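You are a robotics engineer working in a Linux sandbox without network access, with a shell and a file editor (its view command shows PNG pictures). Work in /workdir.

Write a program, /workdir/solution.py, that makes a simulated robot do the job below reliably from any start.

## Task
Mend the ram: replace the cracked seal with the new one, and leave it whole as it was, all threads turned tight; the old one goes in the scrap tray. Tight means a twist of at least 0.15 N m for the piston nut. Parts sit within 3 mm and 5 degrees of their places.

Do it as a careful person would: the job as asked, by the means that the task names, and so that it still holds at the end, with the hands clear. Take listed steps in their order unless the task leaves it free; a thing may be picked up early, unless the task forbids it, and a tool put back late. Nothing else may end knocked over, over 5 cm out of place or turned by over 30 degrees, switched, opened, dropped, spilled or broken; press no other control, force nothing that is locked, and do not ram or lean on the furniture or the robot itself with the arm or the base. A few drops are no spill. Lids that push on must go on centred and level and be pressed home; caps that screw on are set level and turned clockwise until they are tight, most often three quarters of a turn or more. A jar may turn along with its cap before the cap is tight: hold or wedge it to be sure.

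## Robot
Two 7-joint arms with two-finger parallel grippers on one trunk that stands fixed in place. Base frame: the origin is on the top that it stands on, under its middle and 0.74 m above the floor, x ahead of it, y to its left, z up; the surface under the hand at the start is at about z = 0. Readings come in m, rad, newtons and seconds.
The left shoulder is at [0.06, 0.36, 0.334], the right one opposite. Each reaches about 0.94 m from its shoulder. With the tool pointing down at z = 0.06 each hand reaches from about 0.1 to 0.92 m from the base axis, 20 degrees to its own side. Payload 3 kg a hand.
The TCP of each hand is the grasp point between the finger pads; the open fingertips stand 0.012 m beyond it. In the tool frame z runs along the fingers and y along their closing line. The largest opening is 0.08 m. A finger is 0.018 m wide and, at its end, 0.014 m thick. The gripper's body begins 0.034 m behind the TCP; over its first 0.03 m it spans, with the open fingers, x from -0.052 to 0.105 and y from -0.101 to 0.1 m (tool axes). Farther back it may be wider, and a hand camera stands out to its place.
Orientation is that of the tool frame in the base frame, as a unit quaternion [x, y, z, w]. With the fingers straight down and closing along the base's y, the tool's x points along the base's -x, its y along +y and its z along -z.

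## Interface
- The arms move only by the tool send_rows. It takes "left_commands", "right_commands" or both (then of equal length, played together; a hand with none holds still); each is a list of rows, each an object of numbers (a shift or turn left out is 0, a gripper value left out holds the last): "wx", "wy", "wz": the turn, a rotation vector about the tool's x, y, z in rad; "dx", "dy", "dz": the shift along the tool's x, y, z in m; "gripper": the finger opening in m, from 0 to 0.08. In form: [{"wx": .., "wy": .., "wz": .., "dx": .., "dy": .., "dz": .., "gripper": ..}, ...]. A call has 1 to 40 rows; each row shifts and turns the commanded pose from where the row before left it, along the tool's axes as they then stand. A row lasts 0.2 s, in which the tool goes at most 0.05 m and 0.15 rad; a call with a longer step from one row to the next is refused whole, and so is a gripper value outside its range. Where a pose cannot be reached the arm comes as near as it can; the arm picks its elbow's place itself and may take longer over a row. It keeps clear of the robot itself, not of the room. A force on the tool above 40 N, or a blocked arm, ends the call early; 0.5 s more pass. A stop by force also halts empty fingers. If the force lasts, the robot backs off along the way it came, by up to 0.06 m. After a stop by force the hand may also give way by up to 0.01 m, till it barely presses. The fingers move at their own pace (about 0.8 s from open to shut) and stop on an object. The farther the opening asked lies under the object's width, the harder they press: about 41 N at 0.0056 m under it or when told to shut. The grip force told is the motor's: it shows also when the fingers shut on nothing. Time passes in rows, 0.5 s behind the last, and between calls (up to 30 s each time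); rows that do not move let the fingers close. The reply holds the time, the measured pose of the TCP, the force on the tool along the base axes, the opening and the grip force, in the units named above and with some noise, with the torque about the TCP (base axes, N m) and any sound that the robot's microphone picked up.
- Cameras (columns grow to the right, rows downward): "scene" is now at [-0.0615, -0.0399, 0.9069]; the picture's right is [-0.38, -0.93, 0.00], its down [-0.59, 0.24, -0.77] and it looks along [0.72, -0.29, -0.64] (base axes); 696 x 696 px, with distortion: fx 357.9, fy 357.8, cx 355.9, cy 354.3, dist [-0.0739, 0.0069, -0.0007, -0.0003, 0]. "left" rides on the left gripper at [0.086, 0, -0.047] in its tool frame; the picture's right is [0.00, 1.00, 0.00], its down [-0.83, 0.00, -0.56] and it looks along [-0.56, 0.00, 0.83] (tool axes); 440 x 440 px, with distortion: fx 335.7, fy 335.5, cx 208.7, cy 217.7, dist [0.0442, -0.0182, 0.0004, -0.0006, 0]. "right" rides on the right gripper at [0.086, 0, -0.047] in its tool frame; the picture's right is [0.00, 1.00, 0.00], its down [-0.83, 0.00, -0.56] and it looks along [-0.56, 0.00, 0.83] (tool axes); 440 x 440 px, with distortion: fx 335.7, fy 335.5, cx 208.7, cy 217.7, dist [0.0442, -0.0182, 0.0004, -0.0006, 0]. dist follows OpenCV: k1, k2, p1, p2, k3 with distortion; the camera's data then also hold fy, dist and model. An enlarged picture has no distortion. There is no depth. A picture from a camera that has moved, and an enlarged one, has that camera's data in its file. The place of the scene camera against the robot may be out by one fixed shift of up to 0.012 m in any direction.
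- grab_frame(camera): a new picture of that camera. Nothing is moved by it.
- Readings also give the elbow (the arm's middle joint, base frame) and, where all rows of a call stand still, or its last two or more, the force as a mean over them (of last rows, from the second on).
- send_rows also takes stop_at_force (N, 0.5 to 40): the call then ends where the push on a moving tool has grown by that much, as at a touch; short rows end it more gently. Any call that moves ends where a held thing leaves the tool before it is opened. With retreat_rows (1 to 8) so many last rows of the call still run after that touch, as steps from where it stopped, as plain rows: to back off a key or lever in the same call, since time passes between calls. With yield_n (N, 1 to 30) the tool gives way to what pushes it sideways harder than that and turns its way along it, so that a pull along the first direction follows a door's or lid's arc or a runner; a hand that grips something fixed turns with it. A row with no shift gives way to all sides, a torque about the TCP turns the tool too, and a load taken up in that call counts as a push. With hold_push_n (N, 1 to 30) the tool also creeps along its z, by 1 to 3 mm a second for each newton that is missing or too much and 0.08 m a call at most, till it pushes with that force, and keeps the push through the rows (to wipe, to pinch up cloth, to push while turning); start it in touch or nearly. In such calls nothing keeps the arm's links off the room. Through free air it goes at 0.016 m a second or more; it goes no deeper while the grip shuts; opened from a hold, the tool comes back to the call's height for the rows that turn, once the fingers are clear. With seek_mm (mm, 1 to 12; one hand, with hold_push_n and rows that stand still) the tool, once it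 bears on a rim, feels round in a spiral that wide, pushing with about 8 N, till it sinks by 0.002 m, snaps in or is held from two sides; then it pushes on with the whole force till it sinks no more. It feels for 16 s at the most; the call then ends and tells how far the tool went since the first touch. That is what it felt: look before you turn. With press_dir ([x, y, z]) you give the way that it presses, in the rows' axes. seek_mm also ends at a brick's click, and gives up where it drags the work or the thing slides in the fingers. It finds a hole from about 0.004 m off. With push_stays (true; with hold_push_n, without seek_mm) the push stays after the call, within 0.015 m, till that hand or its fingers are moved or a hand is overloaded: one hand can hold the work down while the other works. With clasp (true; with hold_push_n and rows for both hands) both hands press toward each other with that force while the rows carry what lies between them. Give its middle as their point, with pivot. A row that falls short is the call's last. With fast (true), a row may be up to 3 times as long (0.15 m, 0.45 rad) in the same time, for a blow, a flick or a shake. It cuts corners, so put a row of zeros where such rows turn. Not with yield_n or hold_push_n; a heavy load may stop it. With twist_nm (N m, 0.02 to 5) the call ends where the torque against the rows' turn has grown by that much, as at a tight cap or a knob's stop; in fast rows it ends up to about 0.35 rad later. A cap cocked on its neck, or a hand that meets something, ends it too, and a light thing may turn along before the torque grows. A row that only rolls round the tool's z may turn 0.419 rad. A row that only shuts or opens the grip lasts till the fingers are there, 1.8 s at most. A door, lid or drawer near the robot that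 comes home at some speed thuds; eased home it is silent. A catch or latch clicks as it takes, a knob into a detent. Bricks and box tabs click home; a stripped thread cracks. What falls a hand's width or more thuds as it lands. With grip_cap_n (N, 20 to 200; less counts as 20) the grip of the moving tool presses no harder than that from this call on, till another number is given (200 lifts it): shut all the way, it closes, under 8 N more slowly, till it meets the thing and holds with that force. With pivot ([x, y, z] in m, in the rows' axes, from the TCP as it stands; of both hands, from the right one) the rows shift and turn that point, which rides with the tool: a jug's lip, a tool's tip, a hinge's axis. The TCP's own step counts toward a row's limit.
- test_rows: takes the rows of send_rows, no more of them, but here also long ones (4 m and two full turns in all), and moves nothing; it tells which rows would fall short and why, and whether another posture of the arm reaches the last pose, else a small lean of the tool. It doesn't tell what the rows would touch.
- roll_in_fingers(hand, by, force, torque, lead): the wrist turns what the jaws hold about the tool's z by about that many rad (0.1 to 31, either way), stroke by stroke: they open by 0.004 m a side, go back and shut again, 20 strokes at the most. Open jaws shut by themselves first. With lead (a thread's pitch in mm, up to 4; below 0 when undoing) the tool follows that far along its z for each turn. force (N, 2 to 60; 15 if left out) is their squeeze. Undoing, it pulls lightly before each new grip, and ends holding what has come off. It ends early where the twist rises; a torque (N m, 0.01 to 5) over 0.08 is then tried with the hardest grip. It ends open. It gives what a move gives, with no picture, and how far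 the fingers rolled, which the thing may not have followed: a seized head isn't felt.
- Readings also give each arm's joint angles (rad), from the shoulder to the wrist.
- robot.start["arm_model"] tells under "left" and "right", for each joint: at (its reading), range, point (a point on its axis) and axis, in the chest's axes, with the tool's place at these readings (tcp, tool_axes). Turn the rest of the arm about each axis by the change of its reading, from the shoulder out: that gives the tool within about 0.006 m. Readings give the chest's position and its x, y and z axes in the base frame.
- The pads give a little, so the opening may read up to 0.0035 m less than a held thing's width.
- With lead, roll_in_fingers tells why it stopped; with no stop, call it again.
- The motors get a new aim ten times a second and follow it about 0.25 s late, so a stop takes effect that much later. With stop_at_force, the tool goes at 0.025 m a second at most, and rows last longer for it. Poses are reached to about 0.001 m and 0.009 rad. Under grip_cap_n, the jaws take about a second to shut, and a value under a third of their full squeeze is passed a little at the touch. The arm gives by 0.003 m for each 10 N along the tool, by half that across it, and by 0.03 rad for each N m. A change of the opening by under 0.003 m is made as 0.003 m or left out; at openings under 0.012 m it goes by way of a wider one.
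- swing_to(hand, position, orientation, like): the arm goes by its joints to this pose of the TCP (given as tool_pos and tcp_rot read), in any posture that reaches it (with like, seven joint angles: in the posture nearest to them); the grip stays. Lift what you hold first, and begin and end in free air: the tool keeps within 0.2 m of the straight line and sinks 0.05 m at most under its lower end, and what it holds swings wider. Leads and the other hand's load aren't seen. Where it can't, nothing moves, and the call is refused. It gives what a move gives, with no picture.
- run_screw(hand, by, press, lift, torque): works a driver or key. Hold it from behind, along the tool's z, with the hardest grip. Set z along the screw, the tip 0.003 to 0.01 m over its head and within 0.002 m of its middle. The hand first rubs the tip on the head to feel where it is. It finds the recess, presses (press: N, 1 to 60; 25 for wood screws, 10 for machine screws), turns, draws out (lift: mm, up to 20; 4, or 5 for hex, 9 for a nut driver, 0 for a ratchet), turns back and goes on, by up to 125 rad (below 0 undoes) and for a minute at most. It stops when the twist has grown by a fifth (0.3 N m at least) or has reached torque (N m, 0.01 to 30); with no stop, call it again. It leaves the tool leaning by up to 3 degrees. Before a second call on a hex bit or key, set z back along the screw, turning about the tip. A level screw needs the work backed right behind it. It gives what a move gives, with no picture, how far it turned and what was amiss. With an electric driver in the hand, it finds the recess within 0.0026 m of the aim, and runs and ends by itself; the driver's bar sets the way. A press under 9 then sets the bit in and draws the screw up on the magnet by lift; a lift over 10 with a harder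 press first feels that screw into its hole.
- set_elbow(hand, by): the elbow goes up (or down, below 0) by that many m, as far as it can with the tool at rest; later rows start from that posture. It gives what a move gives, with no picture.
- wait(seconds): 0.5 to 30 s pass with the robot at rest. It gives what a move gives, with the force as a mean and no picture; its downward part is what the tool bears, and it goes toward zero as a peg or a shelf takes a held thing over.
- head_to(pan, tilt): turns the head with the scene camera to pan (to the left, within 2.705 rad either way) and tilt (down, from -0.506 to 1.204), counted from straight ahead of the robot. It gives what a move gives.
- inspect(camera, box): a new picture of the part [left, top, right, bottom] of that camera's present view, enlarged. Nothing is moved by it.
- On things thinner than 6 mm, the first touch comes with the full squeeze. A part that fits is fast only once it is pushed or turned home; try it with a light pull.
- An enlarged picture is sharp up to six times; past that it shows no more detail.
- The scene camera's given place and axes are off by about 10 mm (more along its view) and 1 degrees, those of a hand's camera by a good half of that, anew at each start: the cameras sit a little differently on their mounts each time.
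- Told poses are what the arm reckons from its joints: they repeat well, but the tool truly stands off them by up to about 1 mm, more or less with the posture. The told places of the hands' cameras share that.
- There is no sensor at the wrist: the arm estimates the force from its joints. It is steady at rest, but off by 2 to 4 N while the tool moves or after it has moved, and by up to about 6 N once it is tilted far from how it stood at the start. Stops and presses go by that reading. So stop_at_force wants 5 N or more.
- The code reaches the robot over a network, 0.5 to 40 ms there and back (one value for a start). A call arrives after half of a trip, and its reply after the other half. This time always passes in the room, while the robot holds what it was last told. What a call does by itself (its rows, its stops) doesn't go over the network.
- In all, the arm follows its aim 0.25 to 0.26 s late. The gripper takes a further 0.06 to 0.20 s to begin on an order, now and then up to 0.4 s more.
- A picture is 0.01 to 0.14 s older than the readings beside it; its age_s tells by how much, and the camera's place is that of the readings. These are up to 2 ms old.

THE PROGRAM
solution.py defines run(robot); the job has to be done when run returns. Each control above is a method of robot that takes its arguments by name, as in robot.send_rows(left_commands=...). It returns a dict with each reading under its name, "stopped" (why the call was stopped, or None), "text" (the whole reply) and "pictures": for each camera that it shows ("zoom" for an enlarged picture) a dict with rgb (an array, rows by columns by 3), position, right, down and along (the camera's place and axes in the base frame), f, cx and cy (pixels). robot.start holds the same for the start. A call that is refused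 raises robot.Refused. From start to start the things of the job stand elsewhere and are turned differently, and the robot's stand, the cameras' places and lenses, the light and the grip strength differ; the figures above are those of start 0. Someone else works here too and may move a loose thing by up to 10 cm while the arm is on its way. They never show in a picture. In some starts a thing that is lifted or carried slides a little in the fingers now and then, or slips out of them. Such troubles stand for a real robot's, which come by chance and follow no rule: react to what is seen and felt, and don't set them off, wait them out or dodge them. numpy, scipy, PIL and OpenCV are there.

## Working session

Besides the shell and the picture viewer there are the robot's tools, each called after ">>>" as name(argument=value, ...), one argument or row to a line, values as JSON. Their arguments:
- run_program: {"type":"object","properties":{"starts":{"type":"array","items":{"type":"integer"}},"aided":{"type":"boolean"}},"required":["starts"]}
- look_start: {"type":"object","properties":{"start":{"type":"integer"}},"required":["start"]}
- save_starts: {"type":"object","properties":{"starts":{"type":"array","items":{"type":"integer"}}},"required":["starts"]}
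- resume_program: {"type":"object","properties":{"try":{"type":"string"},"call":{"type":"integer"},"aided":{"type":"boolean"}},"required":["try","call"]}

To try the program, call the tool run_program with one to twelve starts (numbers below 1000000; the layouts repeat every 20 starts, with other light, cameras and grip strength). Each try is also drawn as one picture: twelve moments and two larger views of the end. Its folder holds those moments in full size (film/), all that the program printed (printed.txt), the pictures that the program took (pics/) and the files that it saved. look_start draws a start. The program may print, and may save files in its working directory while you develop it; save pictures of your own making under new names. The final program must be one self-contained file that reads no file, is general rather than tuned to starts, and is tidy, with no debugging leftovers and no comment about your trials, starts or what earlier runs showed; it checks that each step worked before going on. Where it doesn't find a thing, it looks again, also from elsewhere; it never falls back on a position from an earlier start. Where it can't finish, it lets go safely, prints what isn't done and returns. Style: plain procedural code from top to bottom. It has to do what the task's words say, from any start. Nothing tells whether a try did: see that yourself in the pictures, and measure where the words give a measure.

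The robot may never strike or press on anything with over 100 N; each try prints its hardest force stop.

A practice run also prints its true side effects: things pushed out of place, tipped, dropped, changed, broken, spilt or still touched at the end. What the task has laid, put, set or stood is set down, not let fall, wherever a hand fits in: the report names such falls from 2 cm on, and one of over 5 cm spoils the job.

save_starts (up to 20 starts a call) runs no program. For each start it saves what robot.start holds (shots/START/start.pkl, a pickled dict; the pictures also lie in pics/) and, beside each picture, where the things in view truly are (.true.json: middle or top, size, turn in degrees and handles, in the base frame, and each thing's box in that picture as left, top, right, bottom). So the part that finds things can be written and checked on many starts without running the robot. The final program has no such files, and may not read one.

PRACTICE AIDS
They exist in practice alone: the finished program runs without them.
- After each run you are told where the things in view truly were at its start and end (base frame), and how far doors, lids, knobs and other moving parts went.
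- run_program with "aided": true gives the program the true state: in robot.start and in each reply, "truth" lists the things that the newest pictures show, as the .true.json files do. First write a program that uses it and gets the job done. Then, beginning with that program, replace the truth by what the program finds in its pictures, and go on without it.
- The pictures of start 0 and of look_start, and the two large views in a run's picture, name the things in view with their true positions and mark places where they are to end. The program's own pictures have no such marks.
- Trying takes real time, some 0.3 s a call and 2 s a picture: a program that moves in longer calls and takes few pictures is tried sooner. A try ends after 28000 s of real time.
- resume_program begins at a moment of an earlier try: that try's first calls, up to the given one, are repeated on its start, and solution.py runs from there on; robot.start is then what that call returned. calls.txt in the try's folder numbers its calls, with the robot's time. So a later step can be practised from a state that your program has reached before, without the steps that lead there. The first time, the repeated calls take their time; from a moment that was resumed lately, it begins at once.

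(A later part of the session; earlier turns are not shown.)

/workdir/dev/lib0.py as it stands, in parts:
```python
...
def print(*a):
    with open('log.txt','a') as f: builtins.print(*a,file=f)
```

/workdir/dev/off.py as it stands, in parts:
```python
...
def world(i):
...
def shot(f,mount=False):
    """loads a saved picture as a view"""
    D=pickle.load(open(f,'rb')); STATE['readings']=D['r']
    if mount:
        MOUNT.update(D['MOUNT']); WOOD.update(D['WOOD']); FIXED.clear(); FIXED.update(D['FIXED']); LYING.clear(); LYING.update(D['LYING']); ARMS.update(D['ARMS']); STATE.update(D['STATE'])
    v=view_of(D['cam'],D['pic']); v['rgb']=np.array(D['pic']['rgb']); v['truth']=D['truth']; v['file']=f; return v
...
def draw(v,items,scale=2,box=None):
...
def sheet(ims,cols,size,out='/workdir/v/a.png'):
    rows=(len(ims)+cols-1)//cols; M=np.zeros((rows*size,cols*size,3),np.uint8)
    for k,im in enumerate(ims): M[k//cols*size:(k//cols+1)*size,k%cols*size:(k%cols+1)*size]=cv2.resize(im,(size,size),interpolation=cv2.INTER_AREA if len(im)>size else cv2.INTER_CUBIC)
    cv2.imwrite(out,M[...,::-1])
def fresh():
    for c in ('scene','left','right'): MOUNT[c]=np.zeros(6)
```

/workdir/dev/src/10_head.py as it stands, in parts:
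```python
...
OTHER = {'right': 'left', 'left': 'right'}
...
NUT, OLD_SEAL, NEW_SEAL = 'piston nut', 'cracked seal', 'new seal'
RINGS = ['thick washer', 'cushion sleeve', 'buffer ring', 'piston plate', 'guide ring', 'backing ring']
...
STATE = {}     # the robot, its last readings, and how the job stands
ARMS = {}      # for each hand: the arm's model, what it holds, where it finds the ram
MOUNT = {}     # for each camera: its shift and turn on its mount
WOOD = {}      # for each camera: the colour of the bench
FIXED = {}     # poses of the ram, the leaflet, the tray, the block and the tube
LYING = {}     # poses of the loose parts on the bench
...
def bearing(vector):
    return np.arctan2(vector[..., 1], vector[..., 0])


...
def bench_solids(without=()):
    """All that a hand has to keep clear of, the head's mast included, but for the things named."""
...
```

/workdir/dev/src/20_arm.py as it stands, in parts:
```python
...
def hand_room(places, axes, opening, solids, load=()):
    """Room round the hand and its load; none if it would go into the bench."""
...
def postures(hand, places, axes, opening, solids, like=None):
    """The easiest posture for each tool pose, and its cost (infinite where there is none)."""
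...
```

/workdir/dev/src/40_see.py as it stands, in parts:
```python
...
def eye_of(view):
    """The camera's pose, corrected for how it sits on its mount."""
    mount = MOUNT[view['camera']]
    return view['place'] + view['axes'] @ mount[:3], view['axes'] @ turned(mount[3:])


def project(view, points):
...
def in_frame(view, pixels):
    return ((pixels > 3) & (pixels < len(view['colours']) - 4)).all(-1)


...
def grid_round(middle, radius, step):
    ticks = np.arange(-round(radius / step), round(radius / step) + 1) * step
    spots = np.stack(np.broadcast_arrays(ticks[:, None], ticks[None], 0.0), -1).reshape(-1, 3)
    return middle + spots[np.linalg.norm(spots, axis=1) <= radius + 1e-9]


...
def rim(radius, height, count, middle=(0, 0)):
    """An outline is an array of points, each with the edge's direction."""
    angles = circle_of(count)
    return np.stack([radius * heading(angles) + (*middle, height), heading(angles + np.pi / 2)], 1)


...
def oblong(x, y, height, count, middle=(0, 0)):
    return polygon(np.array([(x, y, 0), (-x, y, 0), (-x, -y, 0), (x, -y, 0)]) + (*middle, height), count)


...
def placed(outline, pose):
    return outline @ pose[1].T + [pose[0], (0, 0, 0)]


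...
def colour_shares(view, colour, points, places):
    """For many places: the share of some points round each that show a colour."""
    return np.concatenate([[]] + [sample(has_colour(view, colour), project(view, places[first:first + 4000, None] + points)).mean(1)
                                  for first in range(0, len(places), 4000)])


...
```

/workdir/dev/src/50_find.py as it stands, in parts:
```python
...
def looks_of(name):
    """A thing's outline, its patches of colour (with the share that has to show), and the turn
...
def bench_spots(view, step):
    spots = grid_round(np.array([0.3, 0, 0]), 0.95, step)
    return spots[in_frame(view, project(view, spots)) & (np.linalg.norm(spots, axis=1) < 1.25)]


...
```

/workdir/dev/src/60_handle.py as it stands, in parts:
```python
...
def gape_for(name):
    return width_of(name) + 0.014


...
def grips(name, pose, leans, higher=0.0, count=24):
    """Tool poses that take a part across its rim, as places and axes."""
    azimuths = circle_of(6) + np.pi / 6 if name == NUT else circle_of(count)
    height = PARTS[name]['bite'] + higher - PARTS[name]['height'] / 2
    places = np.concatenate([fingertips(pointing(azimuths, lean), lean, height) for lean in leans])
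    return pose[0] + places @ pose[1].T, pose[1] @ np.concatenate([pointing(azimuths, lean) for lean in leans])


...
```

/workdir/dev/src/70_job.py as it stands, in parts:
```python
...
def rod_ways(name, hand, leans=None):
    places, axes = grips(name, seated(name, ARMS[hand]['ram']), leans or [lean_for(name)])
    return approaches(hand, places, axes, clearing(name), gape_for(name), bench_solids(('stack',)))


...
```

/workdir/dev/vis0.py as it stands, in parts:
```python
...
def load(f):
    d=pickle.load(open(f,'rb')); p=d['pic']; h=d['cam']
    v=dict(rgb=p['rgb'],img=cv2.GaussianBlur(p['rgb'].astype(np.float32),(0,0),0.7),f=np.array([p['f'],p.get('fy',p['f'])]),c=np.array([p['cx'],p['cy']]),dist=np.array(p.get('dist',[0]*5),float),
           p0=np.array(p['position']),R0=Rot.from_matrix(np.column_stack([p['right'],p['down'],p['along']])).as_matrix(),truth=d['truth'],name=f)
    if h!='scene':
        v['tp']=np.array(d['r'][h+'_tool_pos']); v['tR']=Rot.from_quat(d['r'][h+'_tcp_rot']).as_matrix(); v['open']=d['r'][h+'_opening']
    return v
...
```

```bash
cd /workdir && cat >> dev/off.py <<'E'

def setup(i):
    world(i); LYING.clear(); M,F,W,P=pickle.load(open(f'/workdir/dev/cal{i}.pkl','rb')); MOUNT.update(M); FIXED.update(F); WOOD.update(W)
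    v=shot(sorted(glob.glob(f'/workdir/ds/{i}/s*.pkl'))[0])
    for h in OTHER: ARMS[h]['ram']=P[h]
    spots=bench_spots(v,0.03); STATE['bare']=spots[colour_shares(v,'wood',grid_round(np.zeros(3),0.06,0.01),spots)>0.9]
    LYING[NEW_SEAL]=pickle.load(open(f'/workdir/dev/seal{i}.pkl','rb')); STATE['hand']={}
    return v
def deg(w): return '%s %.1f az%.0f l%.0f'%(w['hand'][0],w['cost'],np.degrees(bearing(w['pose'][1][:,0])),np.degrees(np.arccos(-w['pose'][1][2,2])))
E
cat > dev/t15.py <<'E'
exec(open('/workdir/dev/off.py').read())
ims=[]
v=setup(7)
for n in (NUT,RINGS[0],NEW_SEAL):
    for h in OTHER: print(n,h,[deg(w) for w in rod_ways(n,h)])
print({k:(p[0],np.degrees(bearing(p[1][:,0])).round()) for k,p in FIXED.items()})
for i in (7,4,11,14,12,16):
    v=setup(i); s=LYING[NEW_SEAL]
    print(i,s[0],{k:(p[0][:2].round(3).tolist(),int(np.degrees(bearing(p[1][:,0])))) for k,p in FIXED.items()})
    pl,ax=grips(NEW_SEAL,s,np.radians((0,25,48)),0.003,48)
    for wo in ((NEW_SEAL,),(NEW_SEAL,'mast'),(NEW_SEAL,'block')):
        print('   ',wo,(hand_room(pl,ax,gape_for(NEW_SEAL),bench_solids(wo))>0).sum(),[np.isfinite(postures(h,pl,ax,gape_for(NEW_SEAL),bench_solids(wo))[1]).sum() for h in OTHER])
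    ims.append(draw(v,[STATE['bare']]+[placed(looks_of(n)[0],q) for n,q in FIXED.items()],2))
sheet(ims,3,660)
E
python dev/t15.py
```

```text
piston nut right []
piston nut left ['l 3.1 az-60 l0']
thick washer right ['r 0.5 az-120 l48', 'r 0.5 az-135 l48', 'r 0.5 az-105 l48', 'r 0.5 az-150 l48', 'r 0.7 az-165 l48', 'r 1.0 az180 l48', 'r 1.6 az-90 l48', 'r 1.6 az165 l48', 'r 3.0 az150 l48']
thick washer left ['l 0.2 az150 l48', 'l 0.2 az165 l48', 'l 0.2 az135 l48', 'l 0.2 az-180 l48', 'l 0.2 az-165 l48', 'l 0.3 az-150 l48', 'l 0.3 az-135 l48', 'l 0.4 az-120 l48', 'l 0.6 az-105 l48', 'l 1.3 az-90 l48', 'l 1.7 az120 l48', 'l 2.3 az-60 l48']
new seal right ['r 0.5 az-120 l48', 'r 0.5 az-135 l48', 'r 0.5 az-105 l48', 'r 0.5 az-150 l48', 'r 0.7 az-165 l48', 'r 0.9 az180 l48', 'r 1.3 az-90 l48', 'r 1.5 az165 l48', 'r 2.5 az150 l48']
new seal left ['l 0.2 az165 l48', 'l 0.2 az150 l48', 'l 0.2 az135 l48', 'l 0.2 az-180 l48', 'l 0.2 az-165 l48', 'l 0.3 az-150 l48', 'l 0.3 az-135 l48', 'l 0.4 az-120 l48', 'l 0.5 az-105 l48', 'l 1.5 az-90 l48', 'l 2.3 az120 l48', 'l 2.4 az-60 l48']
{'ram': (array([ 0.189, -0.15 , -0.   ]), np.float64(90.0)), 'tray': (array([ 0.274, -0.368,  0.   ]), np.float64(57.0)), 'leaflet': (array([ 0.454, -0.174,  0.   ]), np.float64(-99.0)), 'block': (array([0.202, 0.023, 0.   ]), np.float64(-108.0)), 'tube': (array([ 0.54 , -0.592,  0.   ]), np.float64(80.0))}
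7 [ 0.171 -0.012  0.017] {'ram': ([0.189, -0.15], 89), 'tray': ([0.274, -0.368], 57), 'leaflet': ([0.454, -0.174], -99), 'block': ([0.202, 0.023], -107), 'tube': ([0.54, -0.592], 80)}
    ('new seal',) 13 [np.int64(12), np.int64(11)]
    ('new seal', 'mast') 34 [np.int64(34), np.int64(34)]
    ('new seal', 'block') 13 [np.int64(12), np.int64(11)]
4 [ 0.055 -0.138  0.018] {'ram': ([0.276, -0.219], 134), 'tray': ([0.387, -0.535], 130), 'leaflet': ([0.347, -0.081], -56), 'block': ([0.097, -0.153], -21), 'tube': ([0.852, -0.32], 132)}
    ('new seal',) 13 [np.int64(2), np.int64(0)]
    ('new seal', 'mast') 76 [np.int64(64), np.int64(66)]
    ('new seal', 'block') 13 [np.int64(2), np.int64(0)]
11 [ 0.132 -0.007  0.016] {'ram': ([0.277, -0.148], 134), 'tray': ([0.435, -0.344], 165), 'leaflet': ([0.396, -0.049], -25), 'block': ([0.15, -0.047], -62), 'tube': ([0.884, -0.224], 132)}
    ('new seal',) 1 [np.int64(1), np.int64(0)]
    ('new seal', 'mast') 51 [np.int64(51), np.int64(48)]
    ('new seal', 'block') 1 [np.int64(1), np.int64(0)]
14 [ 0.078 -0.1    0.016] {'ram': ([0.277, -0.149], 134), 'tray': ([0.497, -0.398], 127), 'leaflet': ([0.33, 0.073], -37), 'block': ([0.125, -0.116], -47), 'tube': ([0.844, -0.216], 124)}
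    ('new seal',) 0 [np.int64(0), np.int64(0)]
    ('new seal', 'mast') 91 [np.int64(83), np.int64(87)]
    ('new seal', 'block') 0 [np.int64(0), np.int64(0)]
12 [ 0.558 -0.199  0.005] {'ram': ([0.55, -0.061], 0), 'tray': ([0.877, -0.136], 0), 'leaflet': ([0.453, 0.149], 17), 'block': ([0.32, -0.024], -13), 'tube': ([1.012, 0.288], 168)}
    ('new seal',) 112 [np.int64(106), np.int64(68)]
    ('new seal', 'mast') 112 [np.int64(106), np.int64(68)]
    ('new seal', 'block') 112 [np.int64(106), np.int64(68)]
16 [0.172 0.01  0.013] {'ram': ([0.276, -0.148], 134), 'tray': ([0.354, -0.369], 131), 'leaflet': ([0.346, 0.006], -30), 'block': ([0.173, -0.047], -52), 'tube': ([0.876, -0.224], 132)}
    ('new seal',) 20 [np.int64(7), np.int64(7)]
    ('new seal', 'mast') 41 [np.int64(41), np.int64(41)]
    ('new seal', 'block') 20 [np.int64(7), np.int64(7)]
```

View /workdir/v/a.png

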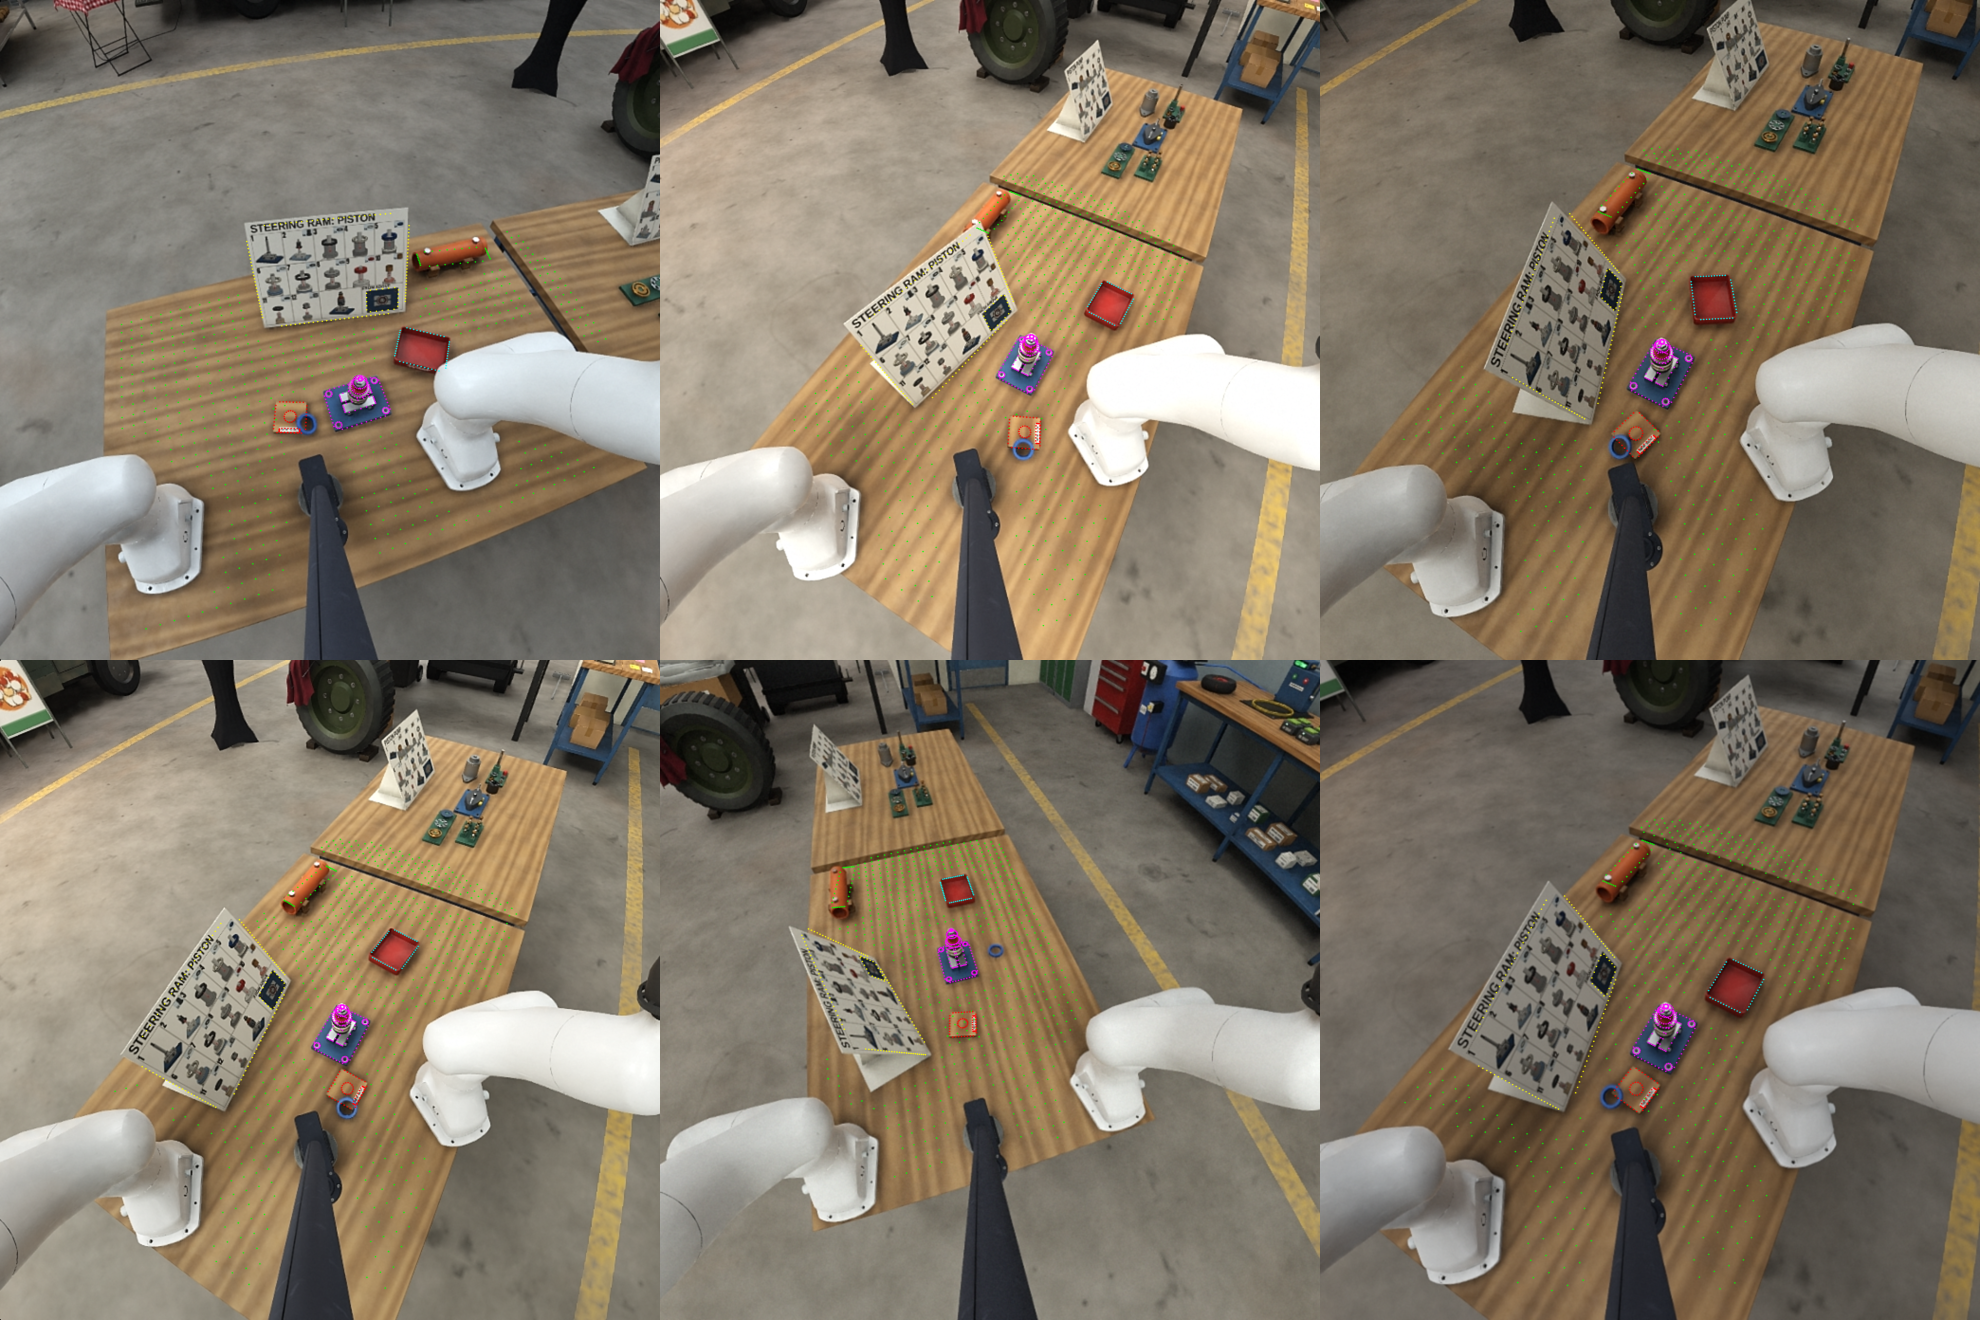

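```bash
cd /workdir && cat > dev/t16.py <<'E'
exec(open('/workdir/dev/off.py').read())
ims=[]
for i in range(20):
    setup(i)
    for f in sorted(glob.glob(f'ds/{i}/s*.pkl'))[2:]:
        v=shot(f); pts=np.array([[0,0,0.0],[0,0,0.1],[0,0,0.2],[0,0,0.3]]); e=eye_of(v)
        ok=in_frame(v,project(v,pts))&((pts-e[0])@e[1][:,2]>0.05)
        if ok.sum()>=2:
            print(f,ok,e[0]); ims.append((ok.sum(),draw(v,[rim(0.055,0,40),rim(0.055,0.12,40),rim(0.04,0.2,40,(-0.025,0)),rim(0.04,0.3,40,(-0.025,0))],2)))
ims.sort(key=lambda x:-x[0])
sheet([x[1] for x in ims[:12]],4,480)
E
python dev/t16.py; ls runs/014_start4/film
```

```text
ds/11/s012_run.pkl [ True  True False False] [ 0.188 -0.026  0.285]
ds/11/s013_run.pkl [ True  True False False] [0.106 0.003 0.291]
ds/14/s012_run.pkl [ True  True False False] [ 0.132 -0.101  0.304]
00_0s.png
01_6s.png
02_13s.png
03_19s.png
04_25s.png
05_36s.png
06_49s.png
07_63s.png
08_70s.png
09_80s.png
10_94s.png
11_94s.png
```

View /workdir/v/a.png

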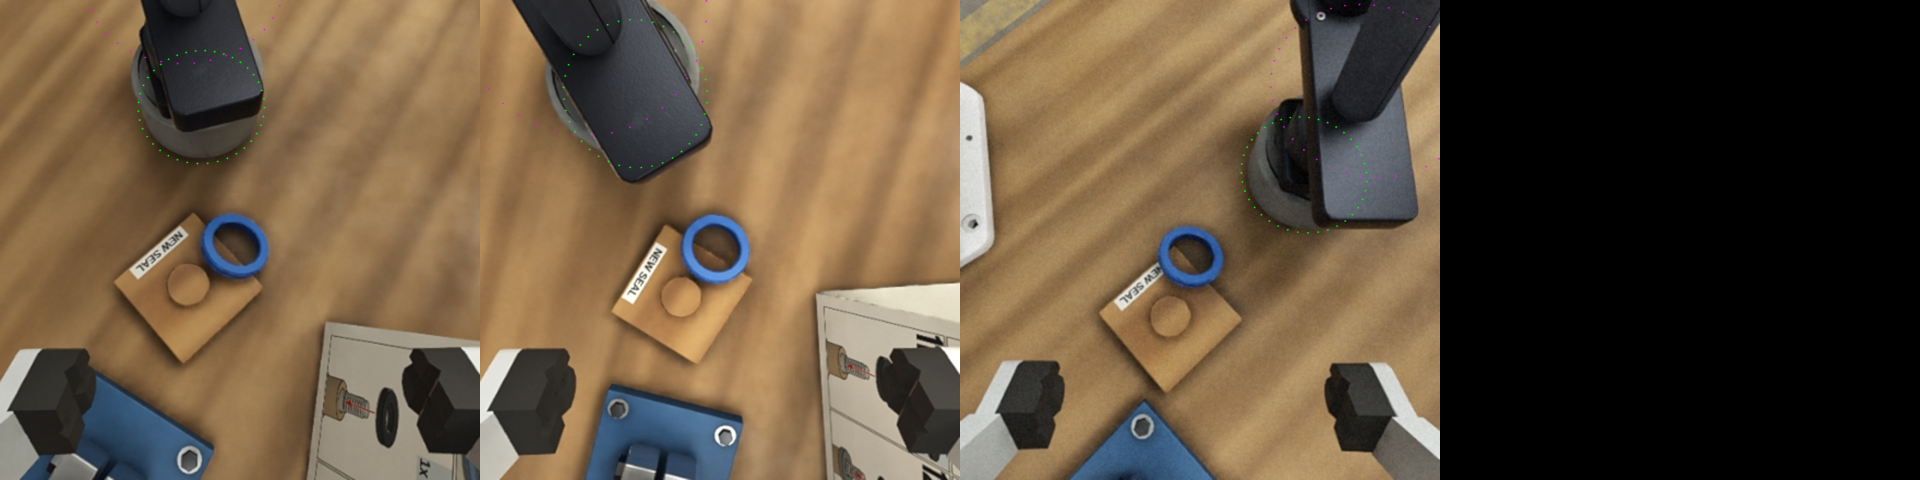

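View /workdir/runs/014_start4/film.png

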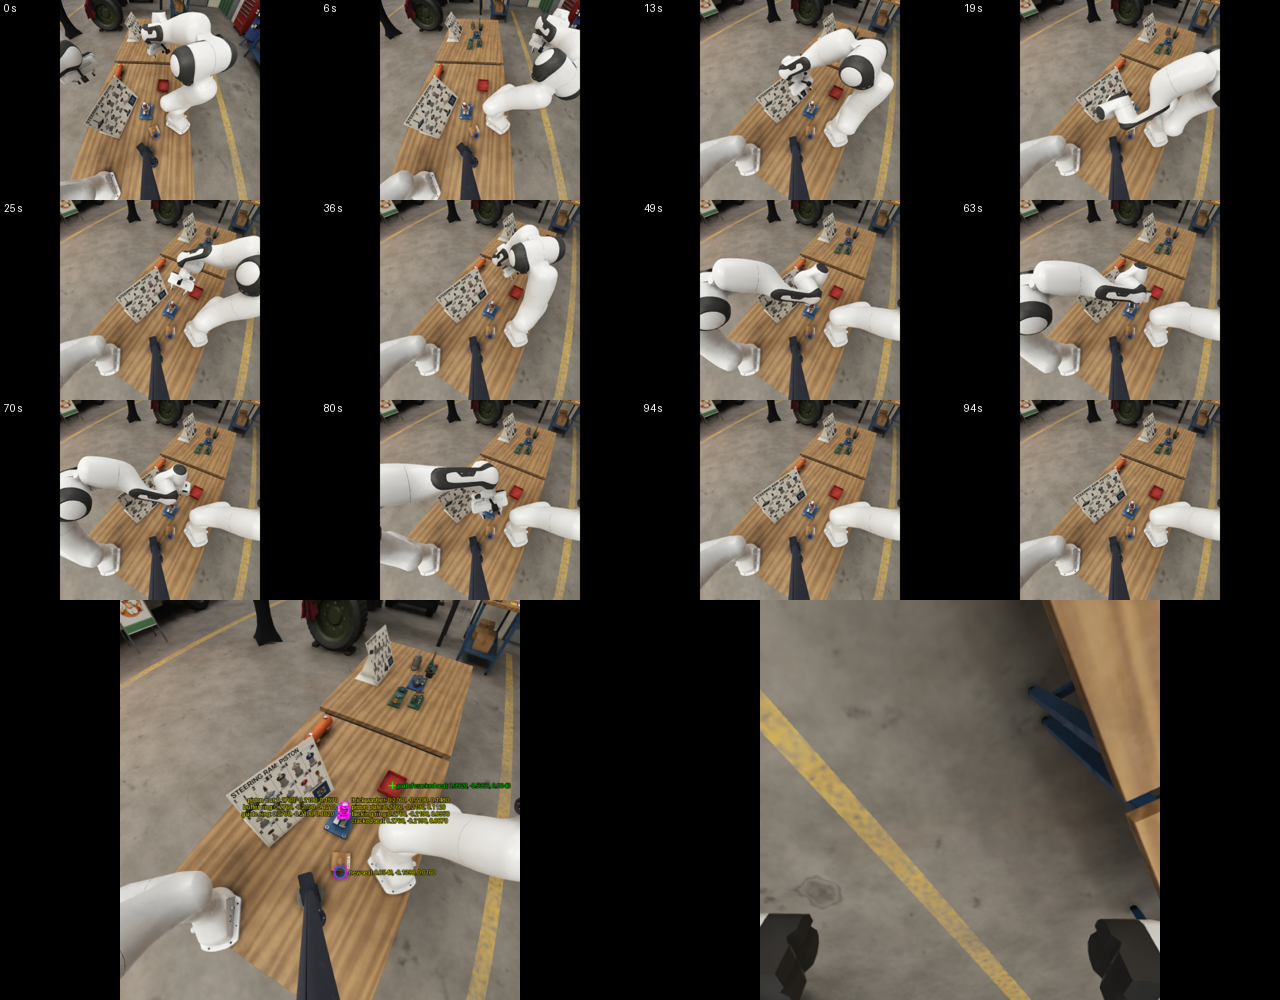

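```bash
cd /workdir && cat > dev/t17.py <<'E'
exec(open('/workdir/dev/off.py').read())
from scipy.optimize import least_squares
S=[(11,'ds/11/s012_run.pkl'),(11,'ds/11/s013_run.pkl'),(14,'ds/14/s012_run.pkl')]
V=[]
for i,f in S:
    setup(i); v=shot(f); e=eye_of(v); v['place'],v['axes']=e; V.append(v)
fresh()
def tri(obs):
    r=least_squares(lambda p:np.concatenate([project(V[k],p)-np.array(o)*440/480 for k,o in obs]),[0.03,0,0.1]); return r.x,np.abs(r.fun).max().round(1)
print('front -y',tri([(0,(178,117)),(1,(148,184)),(2,(357,222))]))
print('front +y',tri([(0,(264,99)),(1,(234,133)),(2,(459,219))]))
print('pole foot front',tri([(0,(186,15)),(1,(122,55)),(2,(394,121))]))
def box(lo,hi): return np.concatenate([oblong((hi[0]-lo[0])/2,(hi[1]-lo[1])/2,z,12,((hi[0]+lo[0])/2,(hi[1]+lo[1])/2)) for z in (lo[2],hi[2])])
ims=[draw(v,[rim(0.05,0,40),rim(0.05,0.045,40),box((-0.1,-0.025,0.1),(0.05,0.025,0.12)),box((-0.04,-0.012,0.15),(-0.005,0.012,0.2))],2) for v in V]
v=setup(4); ims.append(draw(v,[rim(0.05,0,40),box((-0.1,-0.025,0.1),(0.05,0.025,0.12))]+[box((-0.04,-0.012,z),(-0.005,0.012,z)) for z in (0.2,0.4,0.55)],4,(np.zeros(3),0.45)))
sheet(ims,2,800)
E
python dev/t17.py
```

```text
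front -y (array([ 0.072, -0.026,  0.1  ]), np.float64(4.0))
front +y (array([0.074, 0.025, 0.106]), np.float64(2.1))
pole foot front (array([ 0.016, -0.004,  0.109]), np.float64(1.8))
```

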